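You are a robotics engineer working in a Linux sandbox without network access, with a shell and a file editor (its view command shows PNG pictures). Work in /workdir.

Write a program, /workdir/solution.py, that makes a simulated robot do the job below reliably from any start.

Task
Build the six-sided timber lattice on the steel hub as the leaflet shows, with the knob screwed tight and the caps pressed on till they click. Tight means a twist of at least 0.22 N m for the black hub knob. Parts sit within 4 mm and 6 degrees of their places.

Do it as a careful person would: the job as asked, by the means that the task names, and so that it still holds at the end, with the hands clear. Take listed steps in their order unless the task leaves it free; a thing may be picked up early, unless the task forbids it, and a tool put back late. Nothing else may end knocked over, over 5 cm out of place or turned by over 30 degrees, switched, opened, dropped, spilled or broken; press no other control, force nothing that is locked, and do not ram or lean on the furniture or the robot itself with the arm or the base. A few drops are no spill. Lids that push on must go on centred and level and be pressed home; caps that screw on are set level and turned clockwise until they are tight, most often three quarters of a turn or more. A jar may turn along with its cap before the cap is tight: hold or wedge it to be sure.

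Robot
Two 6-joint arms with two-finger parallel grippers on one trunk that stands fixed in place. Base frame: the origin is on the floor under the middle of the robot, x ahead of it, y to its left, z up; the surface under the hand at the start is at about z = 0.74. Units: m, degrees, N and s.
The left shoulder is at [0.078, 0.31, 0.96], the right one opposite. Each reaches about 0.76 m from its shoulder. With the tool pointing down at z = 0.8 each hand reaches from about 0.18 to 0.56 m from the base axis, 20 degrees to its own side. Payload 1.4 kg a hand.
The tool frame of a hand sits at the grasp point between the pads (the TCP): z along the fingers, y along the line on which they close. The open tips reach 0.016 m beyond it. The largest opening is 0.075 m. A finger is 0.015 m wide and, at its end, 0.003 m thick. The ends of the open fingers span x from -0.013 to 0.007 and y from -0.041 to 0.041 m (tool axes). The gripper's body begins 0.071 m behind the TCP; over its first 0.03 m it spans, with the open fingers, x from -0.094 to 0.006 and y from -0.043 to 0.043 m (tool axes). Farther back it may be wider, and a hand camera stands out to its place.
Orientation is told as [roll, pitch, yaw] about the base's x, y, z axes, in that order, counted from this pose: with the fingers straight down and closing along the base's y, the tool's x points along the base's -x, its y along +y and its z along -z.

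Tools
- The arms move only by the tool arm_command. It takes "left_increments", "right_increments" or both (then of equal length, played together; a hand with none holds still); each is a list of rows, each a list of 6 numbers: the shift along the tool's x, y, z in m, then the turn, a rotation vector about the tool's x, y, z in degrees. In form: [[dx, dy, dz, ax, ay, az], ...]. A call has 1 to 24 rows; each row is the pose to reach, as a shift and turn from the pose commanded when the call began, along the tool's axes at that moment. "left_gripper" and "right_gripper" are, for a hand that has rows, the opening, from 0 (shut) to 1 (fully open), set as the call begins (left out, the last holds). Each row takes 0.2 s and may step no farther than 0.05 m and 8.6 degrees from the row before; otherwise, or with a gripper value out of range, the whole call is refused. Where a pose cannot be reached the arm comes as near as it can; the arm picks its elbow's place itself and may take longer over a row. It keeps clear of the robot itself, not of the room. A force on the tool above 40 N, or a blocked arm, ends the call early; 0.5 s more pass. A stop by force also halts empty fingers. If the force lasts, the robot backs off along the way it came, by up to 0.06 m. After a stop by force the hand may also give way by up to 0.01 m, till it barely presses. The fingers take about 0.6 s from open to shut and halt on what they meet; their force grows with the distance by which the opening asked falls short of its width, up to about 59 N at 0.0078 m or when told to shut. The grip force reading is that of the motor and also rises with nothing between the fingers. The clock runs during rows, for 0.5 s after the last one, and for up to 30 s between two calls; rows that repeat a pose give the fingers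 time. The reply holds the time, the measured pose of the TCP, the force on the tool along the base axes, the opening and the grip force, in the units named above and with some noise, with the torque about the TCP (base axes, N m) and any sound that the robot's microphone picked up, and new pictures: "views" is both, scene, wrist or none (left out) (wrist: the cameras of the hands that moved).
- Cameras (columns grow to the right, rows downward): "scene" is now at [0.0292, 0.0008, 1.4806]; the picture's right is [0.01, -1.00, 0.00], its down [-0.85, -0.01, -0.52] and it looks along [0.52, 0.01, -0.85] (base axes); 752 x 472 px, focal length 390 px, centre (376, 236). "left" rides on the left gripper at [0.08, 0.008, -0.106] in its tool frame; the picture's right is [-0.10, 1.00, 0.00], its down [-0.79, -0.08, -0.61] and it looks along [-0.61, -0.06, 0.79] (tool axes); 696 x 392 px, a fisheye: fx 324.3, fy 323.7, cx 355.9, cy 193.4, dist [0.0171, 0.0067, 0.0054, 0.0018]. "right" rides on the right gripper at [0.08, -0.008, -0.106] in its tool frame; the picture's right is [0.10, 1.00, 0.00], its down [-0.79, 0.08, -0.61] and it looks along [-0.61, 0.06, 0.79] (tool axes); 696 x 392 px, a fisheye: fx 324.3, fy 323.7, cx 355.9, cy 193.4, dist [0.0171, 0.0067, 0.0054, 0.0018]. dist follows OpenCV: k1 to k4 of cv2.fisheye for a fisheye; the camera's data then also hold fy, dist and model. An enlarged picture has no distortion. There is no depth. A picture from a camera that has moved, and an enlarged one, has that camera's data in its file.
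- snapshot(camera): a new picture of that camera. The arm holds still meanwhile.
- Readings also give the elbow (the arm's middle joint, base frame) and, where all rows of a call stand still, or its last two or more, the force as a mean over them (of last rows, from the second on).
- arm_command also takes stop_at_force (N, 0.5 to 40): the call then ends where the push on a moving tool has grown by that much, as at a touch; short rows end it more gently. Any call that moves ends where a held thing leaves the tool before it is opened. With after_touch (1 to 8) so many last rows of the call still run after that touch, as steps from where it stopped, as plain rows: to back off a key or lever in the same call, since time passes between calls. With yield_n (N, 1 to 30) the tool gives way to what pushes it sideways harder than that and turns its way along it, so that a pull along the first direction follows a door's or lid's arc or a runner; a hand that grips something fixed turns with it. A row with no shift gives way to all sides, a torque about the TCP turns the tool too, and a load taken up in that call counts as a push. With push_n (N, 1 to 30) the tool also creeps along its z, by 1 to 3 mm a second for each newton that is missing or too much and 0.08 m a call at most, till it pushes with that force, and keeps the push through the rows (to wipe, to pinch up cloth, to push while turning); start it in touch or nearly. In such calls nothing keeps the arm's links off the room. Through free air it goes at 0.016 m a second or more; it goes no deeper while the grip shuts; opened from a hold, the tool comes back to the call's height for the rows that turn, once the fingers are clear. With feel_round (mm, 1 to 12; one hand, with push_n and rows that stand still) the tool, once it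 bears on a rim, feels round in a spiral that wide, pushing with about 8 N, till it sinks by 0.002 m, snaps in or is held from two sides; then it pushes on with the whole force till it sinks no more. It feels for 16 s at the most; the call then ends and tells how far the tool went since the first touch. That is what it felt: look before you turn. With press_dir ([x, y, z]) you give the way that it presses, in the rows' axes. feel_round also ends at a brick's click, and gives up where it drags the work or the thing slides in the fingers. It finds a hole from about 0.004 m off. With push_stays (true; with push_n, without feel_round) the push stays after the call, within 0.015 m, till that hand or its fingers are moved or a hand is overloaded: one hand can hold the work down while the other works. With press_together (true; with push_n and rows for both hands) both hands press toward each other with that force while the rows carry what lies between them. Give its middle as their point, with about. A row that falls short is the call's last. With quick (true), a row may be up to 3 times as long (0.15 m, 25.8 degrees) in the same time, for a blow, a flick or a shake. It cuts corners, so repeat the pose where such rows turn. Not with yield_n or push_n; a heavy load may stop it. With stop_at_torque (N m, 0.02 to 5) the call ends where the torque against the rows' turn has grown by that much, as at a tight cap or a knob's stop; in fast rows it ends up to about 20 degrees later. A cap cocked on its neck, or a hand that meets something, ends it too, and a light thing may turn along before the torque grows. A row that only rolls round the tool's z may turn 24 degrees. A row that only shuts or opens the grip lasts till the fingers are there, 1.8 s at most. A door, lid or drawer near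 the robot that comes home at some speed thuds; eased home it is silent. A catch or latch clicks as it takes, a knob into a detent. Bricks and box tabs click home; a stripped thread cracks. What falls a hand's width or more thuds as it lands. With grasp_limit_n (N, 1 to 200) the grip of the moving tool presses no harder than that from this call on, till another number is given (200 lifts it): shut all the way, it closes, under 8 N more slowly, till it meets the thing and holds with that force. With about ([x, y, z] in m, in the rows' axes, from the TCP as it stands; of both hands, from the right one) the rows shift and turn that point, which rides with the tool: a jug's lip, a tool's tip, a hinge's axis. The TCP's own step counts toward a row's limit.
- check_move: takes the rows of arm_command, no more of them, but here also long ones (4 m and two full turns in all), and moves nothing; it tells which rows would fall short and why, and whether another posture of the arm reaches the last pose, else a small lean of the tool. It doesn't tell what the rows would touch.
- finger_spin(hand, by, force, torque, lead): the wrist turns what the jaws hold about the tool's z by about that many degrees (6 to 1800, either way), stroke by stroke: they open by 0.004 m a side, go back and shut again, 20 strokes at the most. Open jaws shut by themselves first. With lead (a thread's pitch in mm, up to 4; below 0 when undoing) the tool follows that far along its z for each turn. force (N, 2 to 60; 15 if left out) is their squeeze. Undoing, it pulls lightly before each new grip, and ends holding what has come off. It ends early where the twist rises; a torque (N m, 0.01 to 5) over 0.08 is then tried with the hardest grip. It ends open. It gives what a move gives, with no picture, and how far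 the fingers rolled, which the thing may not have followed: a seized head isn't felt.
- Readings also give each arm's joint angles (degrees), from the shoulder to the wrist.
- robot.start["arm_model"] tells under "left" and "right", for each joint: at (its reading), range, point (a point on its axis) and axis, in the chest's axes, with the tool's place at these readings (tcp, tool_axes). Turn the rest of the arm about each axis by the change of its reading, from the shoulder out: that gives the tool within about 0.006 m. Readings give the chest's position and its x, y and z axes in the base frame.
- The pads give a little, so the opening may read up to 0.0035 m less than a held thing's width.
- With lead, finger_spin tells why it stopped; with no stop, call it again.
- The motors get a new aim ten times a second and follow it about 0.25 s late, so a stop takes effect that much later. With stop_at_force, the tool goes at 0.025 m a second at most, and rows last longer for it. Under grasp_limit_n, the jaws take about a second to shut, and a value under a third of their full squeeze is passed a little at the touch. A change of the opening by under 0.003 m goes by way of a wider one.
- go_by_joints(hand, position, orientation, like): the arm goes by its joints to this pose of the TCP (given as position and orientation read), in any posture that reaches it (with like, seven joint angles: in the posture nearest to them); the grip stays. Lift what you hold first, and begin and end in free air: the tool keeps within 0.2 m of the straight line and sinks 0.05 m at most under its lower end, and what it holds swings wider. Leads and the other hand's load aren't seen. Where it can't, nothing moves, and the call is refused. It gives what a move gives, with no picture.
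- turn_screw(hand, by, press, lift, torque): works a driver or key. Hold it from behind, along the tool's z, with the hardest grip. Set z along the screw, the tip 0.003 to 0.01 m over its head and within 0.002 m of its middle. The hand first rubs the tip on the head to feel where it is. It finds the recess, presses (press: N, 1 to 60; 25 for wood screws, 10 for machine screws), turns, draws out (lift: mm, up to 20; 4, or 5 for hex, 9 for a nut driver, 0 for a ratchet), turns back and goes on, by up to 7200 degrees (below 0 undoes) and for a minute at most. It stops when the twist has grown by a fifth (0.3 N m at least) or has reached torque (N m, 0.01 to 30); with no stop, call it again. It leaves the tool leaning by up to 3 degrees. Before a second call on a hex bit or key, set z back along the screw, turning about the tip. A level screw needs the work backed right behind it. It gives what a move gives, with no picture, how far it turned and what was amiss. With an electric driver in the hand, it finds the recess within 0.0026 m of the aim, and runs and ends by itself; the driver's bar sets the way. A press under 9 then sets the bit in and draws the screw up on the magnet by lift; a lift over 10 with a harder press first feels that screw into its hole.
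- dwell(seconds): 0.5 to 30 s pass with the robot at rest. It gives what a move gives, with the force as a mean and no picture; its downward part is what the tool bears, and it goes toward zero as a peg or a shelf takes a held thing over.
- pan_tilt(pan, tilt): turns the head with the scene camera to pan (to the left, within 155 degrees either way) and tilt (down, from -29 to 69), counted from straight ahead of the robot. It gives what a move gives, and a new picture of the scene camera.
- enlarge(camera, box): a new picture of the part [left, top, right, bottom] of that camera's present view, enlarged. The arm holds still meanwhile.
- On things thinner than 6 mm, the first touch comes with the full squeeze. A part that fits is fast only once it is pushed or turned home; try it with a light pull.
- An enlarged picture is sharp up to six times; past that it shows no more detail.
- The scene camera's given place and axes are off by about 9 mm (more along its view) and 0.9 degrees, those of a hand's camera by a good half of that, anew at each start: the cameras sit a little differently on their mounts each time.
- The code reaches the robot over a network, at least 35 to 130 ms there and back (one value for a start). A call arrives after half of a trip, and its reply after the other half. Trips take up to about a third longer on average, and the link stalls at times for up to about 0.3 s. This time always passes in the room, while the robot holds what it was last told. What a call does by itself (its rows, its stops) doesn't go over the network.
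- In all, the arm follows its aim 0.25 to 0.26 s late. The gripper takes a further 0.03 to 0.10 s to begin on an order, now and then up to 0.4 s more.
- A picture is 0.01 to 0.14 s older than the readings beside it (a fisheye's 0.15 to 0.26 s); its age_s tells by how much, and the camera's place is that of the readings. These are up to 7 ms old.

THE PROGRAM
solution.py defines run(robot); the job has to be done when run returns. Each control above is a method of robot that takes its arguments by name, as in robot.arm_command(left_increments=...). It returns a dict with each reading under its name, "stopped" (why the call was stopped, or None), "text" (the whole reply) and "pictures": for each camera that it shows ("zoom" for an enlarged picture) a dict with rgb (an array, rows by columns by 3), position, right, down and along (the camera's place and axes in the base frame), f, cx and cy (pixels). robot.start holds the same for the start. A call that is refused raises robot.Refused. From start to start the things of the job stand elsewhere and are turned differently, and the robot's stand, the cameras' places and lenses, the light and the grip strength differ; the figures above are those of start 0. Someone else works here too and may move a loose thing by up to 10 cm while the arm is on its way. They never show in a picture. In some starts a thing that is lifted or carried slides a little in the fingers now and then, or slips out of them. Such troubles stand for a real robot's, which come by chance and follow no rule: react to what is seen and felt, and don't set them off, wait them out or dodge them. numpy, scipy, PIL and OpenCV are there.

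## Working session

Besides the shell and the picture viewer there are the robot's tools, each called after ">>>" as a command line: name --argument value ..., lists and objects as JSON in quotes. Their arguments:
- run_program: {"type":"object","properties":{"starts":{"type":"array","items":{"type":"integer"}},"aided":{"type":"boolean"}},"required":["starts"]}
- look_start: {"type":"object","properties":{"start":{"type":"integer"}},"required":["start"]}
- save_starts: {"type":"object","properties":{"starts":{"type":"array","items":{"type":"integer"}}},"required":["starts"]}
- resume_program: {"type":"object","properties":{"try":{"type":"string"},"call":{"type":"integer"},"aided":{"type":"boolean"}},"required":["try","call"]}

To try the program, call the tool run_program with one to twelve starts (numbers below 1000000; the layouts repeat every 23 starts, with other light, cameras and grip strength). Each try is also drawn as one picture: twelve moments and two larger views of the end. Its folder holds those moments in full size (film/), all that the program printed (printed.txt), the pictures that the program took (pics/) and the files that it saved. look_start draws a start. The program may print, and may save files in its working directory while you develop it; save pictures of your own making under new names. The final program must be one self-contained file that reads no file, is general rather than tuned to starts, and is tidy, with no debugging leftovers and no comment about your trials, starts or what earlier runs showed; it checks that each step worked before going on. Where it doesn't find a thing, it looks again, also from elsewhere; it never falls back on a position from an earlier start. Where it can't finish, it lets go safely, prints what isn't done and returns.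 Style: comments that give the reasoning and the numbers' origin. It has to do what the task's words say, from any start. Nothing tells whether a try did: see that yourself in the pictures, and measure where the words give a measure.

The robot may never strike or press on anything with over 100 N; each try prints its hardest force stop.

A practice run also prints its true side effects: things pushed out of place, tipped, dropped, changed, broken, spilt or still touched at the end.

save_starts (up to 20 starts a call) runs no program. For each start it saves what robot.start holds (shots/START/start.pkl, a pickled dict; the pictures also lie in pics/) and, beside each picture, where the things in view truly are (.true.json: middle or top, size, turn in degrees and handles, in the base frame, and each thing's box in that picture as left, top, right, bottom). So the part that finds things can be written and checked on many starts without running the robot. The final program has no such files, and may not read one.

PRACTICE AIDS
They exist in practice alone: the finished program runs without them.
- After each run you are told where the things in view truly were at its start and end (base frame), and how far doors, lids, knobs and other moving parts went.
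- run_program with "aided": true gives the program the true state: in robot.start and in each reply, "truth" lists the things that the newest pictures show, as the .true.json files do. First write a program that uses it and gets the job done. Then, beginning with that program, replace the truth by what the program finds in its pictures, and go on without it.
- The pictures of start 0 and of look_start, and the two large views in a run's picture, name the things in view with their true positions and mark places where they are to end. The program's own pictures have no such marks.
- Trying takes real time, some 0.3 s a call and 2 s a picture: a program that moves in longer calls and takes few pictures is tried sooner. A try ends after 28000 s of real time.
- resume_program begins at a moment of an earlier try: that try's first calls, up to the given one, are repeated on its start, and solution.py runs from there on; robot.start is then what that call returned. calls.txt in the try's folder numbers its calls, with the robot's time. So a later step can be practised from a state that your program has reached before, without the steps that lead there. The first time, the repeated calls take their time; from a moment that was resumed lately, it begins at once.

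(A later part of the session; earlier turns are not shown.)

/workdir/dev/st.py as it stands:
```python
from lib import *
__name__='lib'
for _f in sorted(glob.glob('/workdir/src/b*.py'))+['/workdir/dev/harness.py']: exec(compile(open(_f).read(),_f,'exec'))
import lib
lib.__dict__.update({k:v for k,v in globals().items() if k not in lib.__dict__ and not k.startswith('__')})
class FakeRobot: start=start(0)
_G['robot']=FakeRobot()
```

```bash
cd /workdir/dev; export OMP_NUM_THREADS=1; (timeout 560 python3 t_plan.py a 0,0 1,1 2,2 3,3 4,4 5,5 > /tmp/p1.txt 2>&1 &); timeout 560 python3 t_plan.py a 6,6 7,7 8,8 9,9 10,10 11,11 > /tmp/p2.txt 2>&1; sleep 15; cat /tmp/p1.txt /tmp/p2.txt | cut -c1-260
```

```text
0,0 [42  2] 29 t4+73/17 sL>7 hR>0 lR>75 lL>16/36 lLSW-2(s765>753) sL1 sL1 sL0 sL1 sL10/36 sL>14/60 sL1 kR>3 kR1 lR1 lR2/36 lR3/36 lR0 lL1 lR1 cL1 cL1 cL1 cL>6/46 cR1 cL>6/46 cL2 cL>7/46 cR2
1,1 [37 -4] 24 t4+25/2 lR>2 lR>2 lR>2 lR>6/36 hL>0 sL0 sL1 sL1 sL1 sL1 sL3/36 kR1 lR0 lR0 lR1 lR0 lR1 lR3/36 cL1 cL1 cL1 cL3/36 cL3/36 cL3
2,2 [37 -2] 26 t4+37/4 lR>5 lR>2 lR>3 cL>1 cR>1 hL>1 sR1 sL1 sL1 sL1 sL1 sL>10/54 sL1 kR0 lR0 lR1 lR2 lR0 lR1 lR2 cR1 cL1 cL1 cL3/36 cL3 cL3
3,3 [38 10] 24 t4+25/2 lL>3 lL>3 lL>4/36 hL>0 sL0 sL0 sL1 sL2 sL2/36 sL>8 sL1 kR2 lL0 lR1 lL2 lL0 lR0 lR0 cL1 cL1 cL1 cL1 cL1 cL2
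4,4 [43  4] 28 t3+28/3 lR>2 lR>5 cL>1 hL>1 lR~1 sL1 sL0 sL0 sL1 sL>11/46 sL1 sR>11/54 sL1 kR>12 kR1 lR1 lR4 lL7/36 lR1 lR2/36 lR>11/46 lR2/36 cL1 cL1 cL2 cL2 cL3/36 cL8/36
5,5 [37  8] 24 t3+22/2 lL>2 lL>3 lL>2 hL>0 sL1 sL1 sL1 sL1 sL1 sL>9/46 sL0 kR1 lL0 lR1 lR2 lL0 lR0 lL1 cL1 cL1 cL1 cL1 cL1 cL3/36
6,6 [40  6] 23 t5+22/2 lR>4 hL>0 lR~5 lR~2/36 sL0 sL1 sL1 sL1 sL1/36 sL9 kR1 lR0 lR0 lL4 lR1 lR3 lR3/36 cL1 cL1 cL1 cL2 cL3/36 cL3
7,7 [37  4] 25 t4+28/2 lR>2 lL>3 lR>3 hL>0 sL0 sL0 sL0 sL1 sL1 sL>4/46 sL0 kR>4/36 kL0 lR0 lL0 lR1 lR1 lR2 lR4/36 cL1 cL1 cL1 cL2 cL2 cL3/36
8,8 [37 10] 25 t4+29/4 sL>6 sR>3 cL>1 hL>0 lR~5/46 sL0 sL1 sL2 sL0 sL0 sR2 kR2 lR1 lR2/36 lR5/36 lR0 lR2 lR>16/46 lL1 cL1 cL1 cL1 cL1 cL1 cR3/36
9,9 [38 -6] 29 t5+57/12 lR>2 cL>1 cR>1 hR>0 lR>17/36 lLSW-9(s697>653) lR~2/36 lR~2/36 sR0 sL1 sR1/36 sL0 sR1 sL>10/54 sL1 kR>1 kR0 lR0 lL1 lR1 lR0 lR0 lR2 cL1 cR1 cL1 cR2 cL2 cL2
10,10 [37 -6] 27 t4+26/3 lR>3 lR>2 lL>11/46 lR>4 hL>0 lR~3/46 sL1 sL1 sL1 sL1 sL>10/36 sL1 sL>11/54 sL1 kR2 lR0 lR0 lR2/36 lR0 lL1 lR1 cL1 cL1 cL1 cL1 cL3/36 cL3/36
11,11 [37 10] 28 t4+41/7 lL>3 cL>2 hR>1 lR~2 lR~3/36 lR~6 sL1 sL1 sL3 sL0 sL0 sL1 kR2 lL0 lR0 lR1 lR>30/46 lR1 lR>29/46 lR2/36 lR7/36 cL1 cL1 cL1 cL1 cL3/36 cL>5/46 cL1
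```

```bash
cd /workdir; ls; wc -l src/*; diff -r /tmp/src_b033 src
```

```text
dev
pics
runs
shots
solution.py
src
start0
    21 src/a00_head.py
   111 src/a10_poses.py
   283 src/a20_shapes.py
    50 src/a25_hand.py
   195 src/a30_pictures.py
   385 src/a40_belief.py
   156 src/a50_kinematics.py
    76 src/a60_bench.py
    65 src/a70_room.py
   506 src/a80_grasps.py
   157 src/a90_arm.py
   231 src/b10_eyes.py
   332 src/b20_job.py
   140 src/b30_job.py
  2708 total
diff -r /tmp/src_b033/a25_hand.py src/a25_hand.py
25c25
< def palm_shape():
---
> def block_shape(*bounds):
27c27
<     shape.block(-94 * MM, 8 * MM, 60 * MM, -100 * MM, -58 * MM)
---
>     shape.block(*bounds)
32c32
< PALM = palm_shape()
---
> PALM = block_shape(-94 * MM, 8 * MM, 60 * MM, -100 * MM, -58 * MM)
diff -r /tmp/src_b033/a40_belief.py src/a40_belief.py
151,152c151,152
<     def lacks(self, part):
<         """Whether the part's place is in plain view, and its colour isn't there."""
---
>     def lacks(self, part, least=0.4):
>         """Whether the part's place is in plain view, and less than that share of it has the part's colour."""
160c160
<         return clear.mean() > 0.3 and self.picture.sample(self.picture.tone(part.kind, 0.5), pixels[None, clear]).mean() < 0.4
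---
>         return clear.mean() > 0.3 and self.picture.sample(self.picture.tone(part.kind, 0.5), pixels[None, clear]).mean() < least
308,309c308,310
<                 if place[2, 3] == TABLE:   # colour alone places a thing to some 3 mm
<                     yield kind, place @ way, sliding(100, angle), 3 * MM
---
>                 if place[2, 3] == TABLE:   # colour alone places a thing to some 3 mm, unless one end of it is hidden
>                     for blur in (3 * MM, 15 * MM)[:1 + (part.strayed and part.kind.upright in (SPOKE, LATH))]:
>                         yield kind, place @ way, sliding(100, angle), blur
diff -r /tmp/src_b033/a70_room.py src/a70_room.py
1a2,4
> PLATE = block_shape(-0.2, 0.165, 0.44, 0.6, 0.87)   # on which the arms stand, as check_move shows it
> 
> 
16,17c19,21
<         # The robot's own plate and the arms' feet, as check_move shows them, and whatever stands beside the bench.
<         plate = np.max([x - 0.165, abs(y) - 0.44, z - 0.87], 0)
---
>         # The robot keeps off its own plate by its readings, up to 15 mm from the truth, so that gap counts a third.
>         plate = PLATE.gap(points) / 3
>         # The arms' feet, and whatever stands beside the bench.
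diff -r /tmp/src_b033/b10_eyes.py src/b10_eyes.py
11a12
>         self.plate = Frame(self.belief, np.eye(4))
46c47,48
<         return {arm: PALM for arm in self.arms} | {finger: finger.kind.shape for arm in self.arms for finger in arm.fingers}
---
>         fingers = {finger: finger.kind.shape for arm in self.arms for finger in arm.fingers}
>         return {self.plate: PLATE} | {arm: PALM for arm in self.arms} | fingers
168,169c170,174
<                 yaw = np.arctan2(dy, dx) + self.random.uniform(-50, 50) * DEG
<                 tool = flat(x, y, yaw, TABLE) @ shift(-0.05) @ pose(turn(-15 * DEG * Y) @ FINGERS_DOWN)
---
>                 # Far places can only be seen with the hand pointing outward, near ones only with it turned in.
>                 yaws = np.arctan2(dy, dx) + self.random.uniform(-1, 1, 12) * np.linspace(50, 180, 12) * DEG
>                 tools = flat(x, y, yaws, TABLE) @ shift(-0.05) @ pose(turn(-15 * DEG * Y) @ FINGERS_DOWN)
>                 tools = np.array([arm.raised(tool, 0.16) for tool in tools])
>                 fit = (arm.reach(tools)[1] > 3 * DEG) & (self.room().hand_gaps(arm, tools, FULL_OPENING) > 5 * MM)
171c176
<                     self.see(arm, arm.travel(arm.raised(tool, 0.16), self.room(), FULL_OPENING, wait=3, views="wrist"))
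---
>                     self.see(arm, arm.travel(tools[fit.argmax()], self.room(), FULL_OPENING, wait=3, views="wrist"))
190c195,196
<             good = sight.track([arm.held], arm.held, (spread(0.2, 0.2), spread(np.array([4, 0.5, 4]), 5), spread(10, 15)), level=False)
---
>             slips = spread(0.2, 0.2), spread(np.array([4, 0.5, 4]), 5), spread(10, 15)
>             good = sight.track([arm.held], arm.held, slips, level=False)
diff -r /tmp/src_b033/b20_job.py src/b20_job.py
28c28,29
<             if part not in good and (first or self.sight.lacks(part)):
---
>             # From so near, a fit may fail on a part that is in its place; then its colour has to fill that place.
>             if part not in good and (first or self.sight.lacks(part, 0.8)):
```

```bash
cd /workdir; cat dev/harness.py dev/main.py dev/mk.sh; cat dev/t_plan.py
```

```text
# ---- development harness
import pickle,time,sys,os,traceback,io
np.set_printoptions(precision=1,suppress=True,linewidth=200,floatmode='fixed')
class _P(pickle.Pickler):
    def persistent_id(s,o):
        if isinstance(o,Kind): return ('kind',(list(KINDS)+FINGERS+list(ROLLED)).index(o))
        if isinstance(o,type) and o.__name__ in globals() and globals()[o.__name__] is o and o.__module__ in('<run_path>','__main__','lib','builtins_') : return ('cls',o.__name__)
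        if o is _G.get('robot'): return ('robot',0)
        if getattr(o,'__name__','')=='call' and hasattr(o,'__self__'): return ('call',0)
        if isinstance(o,Sight): return ('none',0)
class _U(pickle.Unpickler):
    def persistent_load(s,p):
        return {'kind':lambda:(list(KINDS)+FINGERS+list(ROLLED))[p[1]],'cls':lambda:globals()[p[1]],'robot':lambda:_G.get('robot'),'call':lambda:None,'none':lambda:None}[p[0]]()
_G={'robot':object(),'n':0,'pics':0,'err':[]}
def dump(job,name):
    p=job.bench.picture;keep=p.colour,p.hues,p.tones;p.colour=p.hues=p.tones=None
    def red(o): return (object.__new__,(type(o),),o.__dict__)
    class PP(_P):
        def reducer_override(s,o):
            if not isinstance(o,type) and globals().get(type(o).__name__) is type(o) and hasattr(o,'__dict__'): return (np.ndarray.__new__.__self__ and __import__('copyreg')._reconstructor,(type(o),object,None),o.__dict__)
            return NotImplemented
    with open(name,'wb') as f: PP(f).dump(job)
    p.colour,p.hues,p.tones=keep
def load(name):
    job=_U(open(name,'rb')).load()
    for a in job.arms: a.call=job.call
    if not hasattr(job,'plate'): job.plate=Frame(job.belief,np.eye(4));job.clicks=0
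    if not hasattr(job,'random'):
        job.random=np.random.default_rng(0)
        for c,n,h in [(job.head,'scene',job.head_hues)]+[(a.camera,a.name,a.bench) for a in job.arms]: c.__class__=Camera;c.name=n;c.hues=h
        for p in job.parts: p.strayed=False
        for q in job.seats: q.tolerance=np.clip(q.travel/4,2.5*MM,5*MM)
    return job
LOG=open('log.txt','w') if os.path.basename(os.getcwd())!='dev' else sys.stdout
def say(*a): print('[%d]'%_G['n'],*a,file=LOG,flush=True)
def mmdeg(T): return step_of(T)/spread(1,1)
_call=Workshop.call
def call(self,name,**kw):
    r=_call(self,name,**kw);_G['n']+=1;_G['t']=r.get('time',_G.get('t'))
    if 'truth' in r: _G['truth']=r['truth']
    if _G['n']==_G.get('halt'): raise Halt
    ex=[l for l in r['text'].split('\n') if not l.startswith(('time','left_','right_','chest','head pan')) and 'joints allow' not in l]
    if _G.get('v') and name!='enlarge':
        for h in ('left','right'):
            if h+'_increments' in kw or kw.get('hand')==h: say('    .',h[0],len(kw.get(h+'_increments',[])),'op %.1f ff %.0f'%(r[h+'_opening']*1e3,r[h+'_finger_force']),'F',r[h+'_wrist_force'],'M',r[h+'_torque'],'pos',np.array(r[h+'_position'])*1e3,'t',r['time'])
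    if _G.get('tw') is not None and name=='arm_command': _G['tw'].append(r[_G['twh']+'_torque'][2])
    if ex and name!='enlarge': say('  >',name,' | '.join(ex)[:400])
    return r
Workshop.call=call
_follow=Arm.follow
def follow(self,readings,wait=2,free=True,**kw):
    q0=self.linkage.angles(self.reading);r=_follow(self,readings,wait,free,**kw)
    _G['err'].append((self.name,free,wait,len(readings),self.load,q0,self.linkage.angles(readings[-1]),self.linkage.angles(self.reading),(self.reading-readings[-1])[:3,3],self.linkage.angles(readings[max(-3,-len(readings))])))
    return r
Arm.follow=follow
def shot(job,sight,good,tag,things=None):
    im=np.ascontiguousarray(sight.picture.colour[...,::-1]).astype(np.uint8);im=(255*(im/255.)**.7).astype(np.uint8)
    for t,o in sight.outlines(list(sight.visible(job.known() if job else things)),sight.camera.belief.x).items():
        for p in o.pixel[::2]: cv2.circle(im,tuple(int(a) for a in np.round(p*16)),10,(0,255,0) if t in good else (0,0,255),-1,cv2.LINE_AA,4)
    cv2.putText(im,'%d %s'%(_G['n'],tag),(5,20),0,.6,(0,255,255),2);cv2.imwrite('s%04d%s.jpg'%(_G['n'],'' if job else 'i'),im)
_see=Workshop.see
def see(self,arm,reply=None,*a,**kw):
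    h=arm.held;l0=h.local if h else None;T0=arm.pose;hub0=self.hub.pose;t0=time.process_time()
    good=_see(self,arm,reply,*a,**kw);shot(self,self.sight,good,arm.name)
    rel=lambda T,H:inverse(H)@T
    say('  see',' '.join('%s%d'%(t.kind.name[0].upper() if t is h else t.kind.name[0],o.quality*100) for t,o in good.items()),'| arm',(arm.pose-T0)[:3,3]*1e3,'hub',(self.hub.pose-hub0)[:2,3]*1e3,*(('held',mmdeg(inverse(l0)@h.local)) if h else ()),'%.1fs'%(time.process_time()-t0))
    return good
Workshop.see=see
def safe(f,*a,**k):
    try: f and f(*a,**k)
    except (Halt,Setback): raise
    except Exception: say('HOOKERR',traceback.format_exc()[-300:])
def hook(cls,name,before=None,after=None):
    old=getattr(cls,name)
    def new(self,*a,**k):
        safe(before,self,*a,**k)
        r=old(self,*a,**k)
        safe(after,self,r,*a,**k)
        return r
    setattr(cls,name,new)
def kname(p): return p.kind.name+('' if p.kind.upright is p.kind else '~%d'%p.kind.upright.lies.index(p.kind))
def tell(self,move,what=''):
    p=move.part
    say('MOVE',move.action,kname(p),self.parts.index(p),move.arm.name,'seat %d'%move.seat.number if move.seat else 'to %s'%(move.place[:2,3]*1e3),*(('push',move.push[0].kind.name,move.push[0].pose[:2,3]*1e3,'->',move.push[3][:2,3]*1e3) if move.push else ()),'from',p.pose[:3,3]*1e3,'lean %.0f'%(lean_of(p.pose)/DEG),'tilt %.0f'%(np.arccos(np.clip(-(p.pose@move.grasp)[2,2],-1,1))/DEG),'at',move.grasp[:3,3]*1e3,'w %.0f cost %.1f t %s'%(move.width*1e3,move.cost,_G['t']))
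def off(self,tag,move): say(' ',tag,'off',mmdeg(inverse(self.seat_pose(move))@move.part.pose),'F',move.arm.force,'op %.1f'%(move.arm.opening*1e3))
hook(Fitter,'approach',tell)
hook(Fitter,'line_up',None,lambda s,r,m:off(s,'lined',m))
hook(Fitter,'slide_on',None,lambda s,r,m:off(s,'slid',m))
hook(Fitter,'release',None,lambda s,r,m:off(s,'after',m))
hook(Arm,'press',None,lambda s,r,tool,force,stir=0,**k:say('  press',force,stir,'dz %.1f'%((s.pose-tool)[2,3]*1e3),'F',s.force))
hook(Fitter,'turn_knob',lambda s,m:_G.update(tw=[],twh=m.arm.name,tk=(inverse(s.hub.pose)@m.part.pose)),
     lambda s,r,m:(say('  knob z %.1f stroke %.0f twist %.2f'%(_G['tk'][2,3]*1e3,s.stroke(m,heading(_G['tk']),_G['tk'][2,3])/DEG,r),np.round(np.array(_G['tw'])*100).astype(int),'F',m.arm.force,'hub',mmdeg(s.hub.pose)[[0,1,5]]),_G.update(tw=None)))
def skews(s): return np.array([wrap(heading(q.part.local)-heading(q.local))/DEG for q in s.seats if q.kind is SPOKE and q.part])
hook(Job,'look_round',None,lambda s,r:say('ROUND step',s.due(),'missing',[(s.parts.index(p),p.kind.name) for p in s.missing()],'hub',mmdeg(s.hub.pose)[[0,1,5]],'skews',skews(s)))
hook(Job,'step',lambda s:dump(s,'state_%d.pkl'%_G['n']))
hook(Job,'recover',lambda s:(dump(s,'state_%d.pkl'%_G['n']),say('RECOVER',s.move.part.kind.name,'held',bool(s.move.arm.held),'op %.1f'%(s.move.arm.opening*1e3),'at',s.move.part.pose[:3,3]*1e3)))
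hook(Workshop,'lose',lambda s,p:say('  lose',p.kind.name,s.parts.index(p),p.pose[:3,3]*1e3))
hook(Sight,'identify',None,lambda s,r,p,place:_G['n']>26 and _ident(s,r,p,place))
def _ident(s,r,p,place):
    say('  identify',s.camera.name,kname(p),r,place[:3,3]*1e3,*((mmdeg(p.pose),) if r else ()))
    s.things=s.things+[p]*r;shot(None,s,[p],'id',s.things)
_si=Setback.__init__
Setback.__init__=lambda s,*a:(_si(s,*a),say('SETBACK',*a))[0]
def begin(robot,state=None):
    _G['robot']=robot
    if not state: return Job(robot)
    job=load(state);_G['n']=int(state.split('_')[-1][:-4])
    robot.start.setdefault('pictures',{}).update(pickle.load(open('/workdir/shots/0/start.pkl','rb'))['pictures']);_G['t']=0
    return job
class Halt(Exception): pass
def whole(job):
    try:
        try: job.build()
        finally: dump(job,'state_%d.pkl'%_G['n']);job.leave()
    except Halt: pass
    except Exception: say(traceback.format_exc());print(traceback.format_exc()[-200:])
    import resource
    print('calls',_G['n'],'t',_G.get('t'),'cpu %.0f'%time.process_time(),'MB',resource.getrusage(0).ru_maxrss//1024,'seated',len(job.lattice())-1,'skews',skews(job),job.faults()[:3])
    for q in job.seats:
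        if q.part: say('END',q.kind.name,q.number,mmdeg(inverse(q.local)@q.part.local),q.part.pose[:3,3]*1e3)
def run(robot):
    whole(begin(robot))
#!/bin/sh
cd /workdir; cat src/a*.py src/b*.py dev/harness.py ${1:-dev/main.py} > solution.py; python3 -m pyflakes solution.py 2>/dev/null | head; python3 -c "compile(open('solution.py').read(),'s','exec')"
from st import *
def first(s):
    fs=sorted(int(f.split('_')[-1][:-4]) for f in glob.glob(f'../runs/022_start{s}/state_*.pkl'));job=load(f'../runs/022_start{s}/state_{fs[0]}.pkl')
    c=job.bench.corners();c=c[np.argsort(c[:,0])];return job,c[:2].mean(0)
class Moved:
    def __init__(s,b,d): s.b,s.d=b,d
    def corners(s): return s.b.corners()+s.d
    def eye(s): return s.b.eye()
    def inside(s,p): return s.b.inside(p-s.d)
    def behind_leaflet(s,p): return s.b.behind_leaflet(p-s.d)
    in_view=Bench.in_view
def combo(i,k):
    job,f0=first(i);f1=first(k)[1];d=f1-f0
    for p in job.parts: p.put(shift(*d)@p.pose,None)
    job.bench=Moved(job.bench,d);return job
def play(job,tag,only_far=False,rng=np.random.default_rng(0)):
    t0=time.time();arms,parts,bench,seats,hub=job.arms,job.parts,job.bench,job.seats,job.hub
    site=job.site if job.site is not None else Planner(arms,bench,parts,seats).choose_site();log=[];t1=time.time();worst=0
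    for n in range(70):
        if all(q.part for q in seats): break
        t2=time.time();pl=Planner(arms,bench,parts,seats,site)
        if only_far and not any(map(pl.beyond,pl.loose)): log.append('near');break
        m=pl.next_move();worst=max(worst,time.time()-t2)
        if m is None:
            kind=[q for q in seats if not q.part][0].kind
            bad=[q for q in pl.loose if q.kind.upright is kind] if pl.hub_in_place() else [hub]
            q=bad[0];a=min(arms,key=lambda a:norm(a.linkage.base[:2]-q.pose[:2,3]));d=q.pose[:2,3]-a.linkage.base[:2]
            log.append('!!%s r%.2f a%d n%s'%(q.kind.name,norm(d),wrap(heading(q.pose)-np.arctan2(d[1],d[0]))/DEG,[len(pl.taking(a,q)[0]) for a in arms]));break
        tilt=np.arccos(np.clip(-m.grasp[2,2],-1,1))/DEG
        log.append('%s%s%s%d%s'%(m.part.kind.name[0],m.arm.name[0].upper(),dict(mount='',carry='>',rake='~',sweep='SW',drag='DR')[m.action],round(m.cost),'/%d'%round(tilt) if tilt>30 else ''))
        if m.action=='mount': m.seat.part,m.part.seat=m.part,m.seat;m.part.put(m.seat.local@m.turn,hub)
        elif m.action=='sweep':
            q=m.push[0];r=lambda T:min(norm(a.linkage.base[:2]-T[:2,3]) for a in arms)*1e3
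            log[-1]+='(%s%d>%d)'%(q.kind.name[0],r(q.pose),r(m.push[3]));q.put(m.push[3]@flat(*rng.normal(size=3)*(.005,.005,.1)),None)
        elif m.action=='drag': hub.put(shift(*(m.place-m.part.pose)[:2,3])@hub.pose,None);site=hub.pose
        else:
            T=m.place@m.turn
            if lean_of(T)>.2:
                U=T@m.part.kind.tipping;m.part.kind=m.part.kind.upright if lean_of(U)<.8 else CAP_ON_SIDE;T=flat(*T[:2,3],heading(T) if m.part.kind is not CAP_ON_SIDE else np.arctan2(U[1,2],U[0,2]),TABLE);log[-1]+='roll'
            m.part.put(T,None)
        if m.part is hub: site=hub.pose
        if os.environ.get('V'): print(log[-1],parts.index(m.part),m.part.pose[:2,3]*1e3,[(parts.index(p),p.kind.name,p.pose[:2,3]*1e3) for p in pl.loose if pl.beyond(p)],'%.1f'%(time.time()-t2),flush=True)
        if only_far and n>12: break
    print(tag,np.round(site[:2,3]*100).astype(int),len(log),'t%.0f+%.0f/%.0f'%(t1-t0,time.time()-t1,worst),*log,flush=True)
if sys.argv[1]=='far':
    for i in range(12):
        for k in range(12):
            job=combo(i,k);pl=Planner(job.arms,job.bench,job.parts,job.seats);far=[p for p in pl.loose if pl.beyond(p)]
            if far: print('%d,%d'%(i,k),' '.join('%s%d'%(p.kind.name[0],min(norm(a.linkage.base[:2]-p.pose[:2,3]) for a in job.arms)*1e3) for p in far),end=' | ')
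        print()
elif sys.argv[1]!='none':
    for a in sys.argv[2:]: play(combo(*map(int,a.split(','))),a,sys.argv[1]=='f')
```

```bash
cd /workdir; cat src/a70_room.py; cat dev/st.py; sh dev/mk.sh; python3 dev/names.py solution.py
```

```text
PLATE = block_shape(-0.2, 0.165, 0.44, 0.6, 0.87)   # on which the arms stand, as check_move shows it


class Room:
    """What a hand can bump into."""

    FAR = 30 * MM   # larger gaps aren't told apart

    def __init__(self, bench, arms, things):
        self.bench, self.feet = bench, [arm.linkage.base[:2] for arm in arms]
        self.things = {thing: (thing.kind.shape, thing.pose) for thing in things}

    def furniture_gaps(self, points):
        x, y, z = points.T
        depth, between_ends = self.bench.behind_leaflet(points[:, :2])
        # The leaflet is 0.27 m high and leans back by 30 degrees or more; 8 mm are for its fit.
        leaflet = np.max([-between_ends, (z - TABLE) * np.sin(28 * DEG) - depth * np.cos(28 * DEG), z - TABLE - 0.27], 0)
        # The robot keeps off its own plate by its readings, up to 15 mm from the truth, so that gap counts a third.
        plate = PLATE.gap(points) / 3
        # The arms' feet, and whatever stands beside the bench.
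        feet = [np.maximum(norm(points[:, :2] - foot) - 0.06, z - 1.04) for foot in self.feet]
        sides = self.bench.corners()[:, 1]
        beside = np.maximum(np.minimum(y - sides.min(), sides.max() - y) + 0.1, z - 0.92)
        return np.min([leaflet - 8 * MM, plate, beside, *feet], 0)

    def part_gaps(self, points, ignore=()):
        gaps = np.full(len(points), self.FAR)
        low = np.flatnonzero(points[:, 2] < TABLE + 0.11)
        for thing, (shape, place) in self.things.items():
            if thing not in ignore:
                near = low[norm(points[low] - apply(place, shape.middle)) < shape.radius + self.FAR]
                gaps[near] = np.minimum(gaps[near], shape.gap(apply(inverse(place), points[near])))
        return gaps

    def hand_gaps(self, arm, tools, openings, ignore=()):
        """The least gap round the hand, for each of these poses."""
        points = apply(tools, HAND_POINTS[:, :3])
        points += (np.asarray(openings).reshape(-1, 1) * HAND_POINTS[:, 3])[..., None] * tools[:, None, :3, 1]
        listed = points.reshape(-1, 3)
        gaps = np.minimum(self.furniture_gaps(listed), self.part_gaps(listed, ignore)).reshape(len(tools), -1)
        # The fingertips are meant to come near the bench.
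        heights = points[..., 2] - TABLE
        gaps = np.minimum(gaps, heights + 10 * MM * ((HAND_POINTS[:, 2] > -5 * MM) & (heights > 0)))
        # A degree of error in the hand's turn shows more, the farther back a point lies.
        gaps -= 0.02 * norm(HAND_POINTS[:, :3] - FINGER_TIP * UP)
        # The forearm, 0.1 m thick, runs from the wrist toward the shoulder.
        wrist = apply(tools, [arm.linkage.wrist])
        forearm = wrist + np.array([0, 0.08, 0.16, 0.24])[:, None] * unit(arm.linkage.base - wrist) * (1, 1, 0)
        depth, between_ends = self.bench.behind_leaflet(forearm[..., :2])
        leaflet = np.maximum(-between_ends, (forearm[..., 2] - TABLE) / 2 - depth * np.cos(30 * DEG))
        return np.minimum(gaps.min(1), leaflet.min(1) - 0.05)

    def load_gaps(self, kind, places, ignore=()):
        """The least gap round a part, apart from the bench under it, for each of these poses."""
        points = apply(places, kind.shape.points).reshape(-1, 3)
        return np.minimum(self.furniture_gaps(points), self.part_gaps(points, ignore)).reshape(len(places), -1).min(1)

    def gaps(self, arm, tools, opening):
        """The least gap round the hand and what it holds, for each of these poses."""
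        gaps = self.hand_gaps(arm, tools, opening, [arm.held])
        if not arm.held:
            return gaps
        places, kind = tools @ arm.held.local, arm.held.kind
        return np.min([gaps, self.load_gaps(kind, places, [arm.held]), apply(places, kind.shape.points)[..., 2].min(1) - TABLE], 0)
from lib import *
__name__='lib'
for _f in sorted(glob.glob('/workdir/src/b*.py'))+['/workdir/dev/harness.py']: exec(compile(open(_f).read(),_f,'exec'))
import lib
lib.__dict__.update({k:v for k,v in globals().items() if k not in lib.__dict__ and not k.startswith('__')})
class FakeRobot: start=start(0)
_G['robot']=FakeRobot()
attrs? ['Refused', '__self__', '_reconstructor', 'as_matrix', 'as_rotvec', 'basename', 'default_rng', 'equations', 'format_exc', 'from_euler', 'from_matrix', 'getrusage', 'head_hues', 'ru_maxrss', 'suppress']
unused? ['carry', 'mount', 'persistent_id', 'persistent_load', 'reducer_override', 'rel', 'run', 'screw']
```

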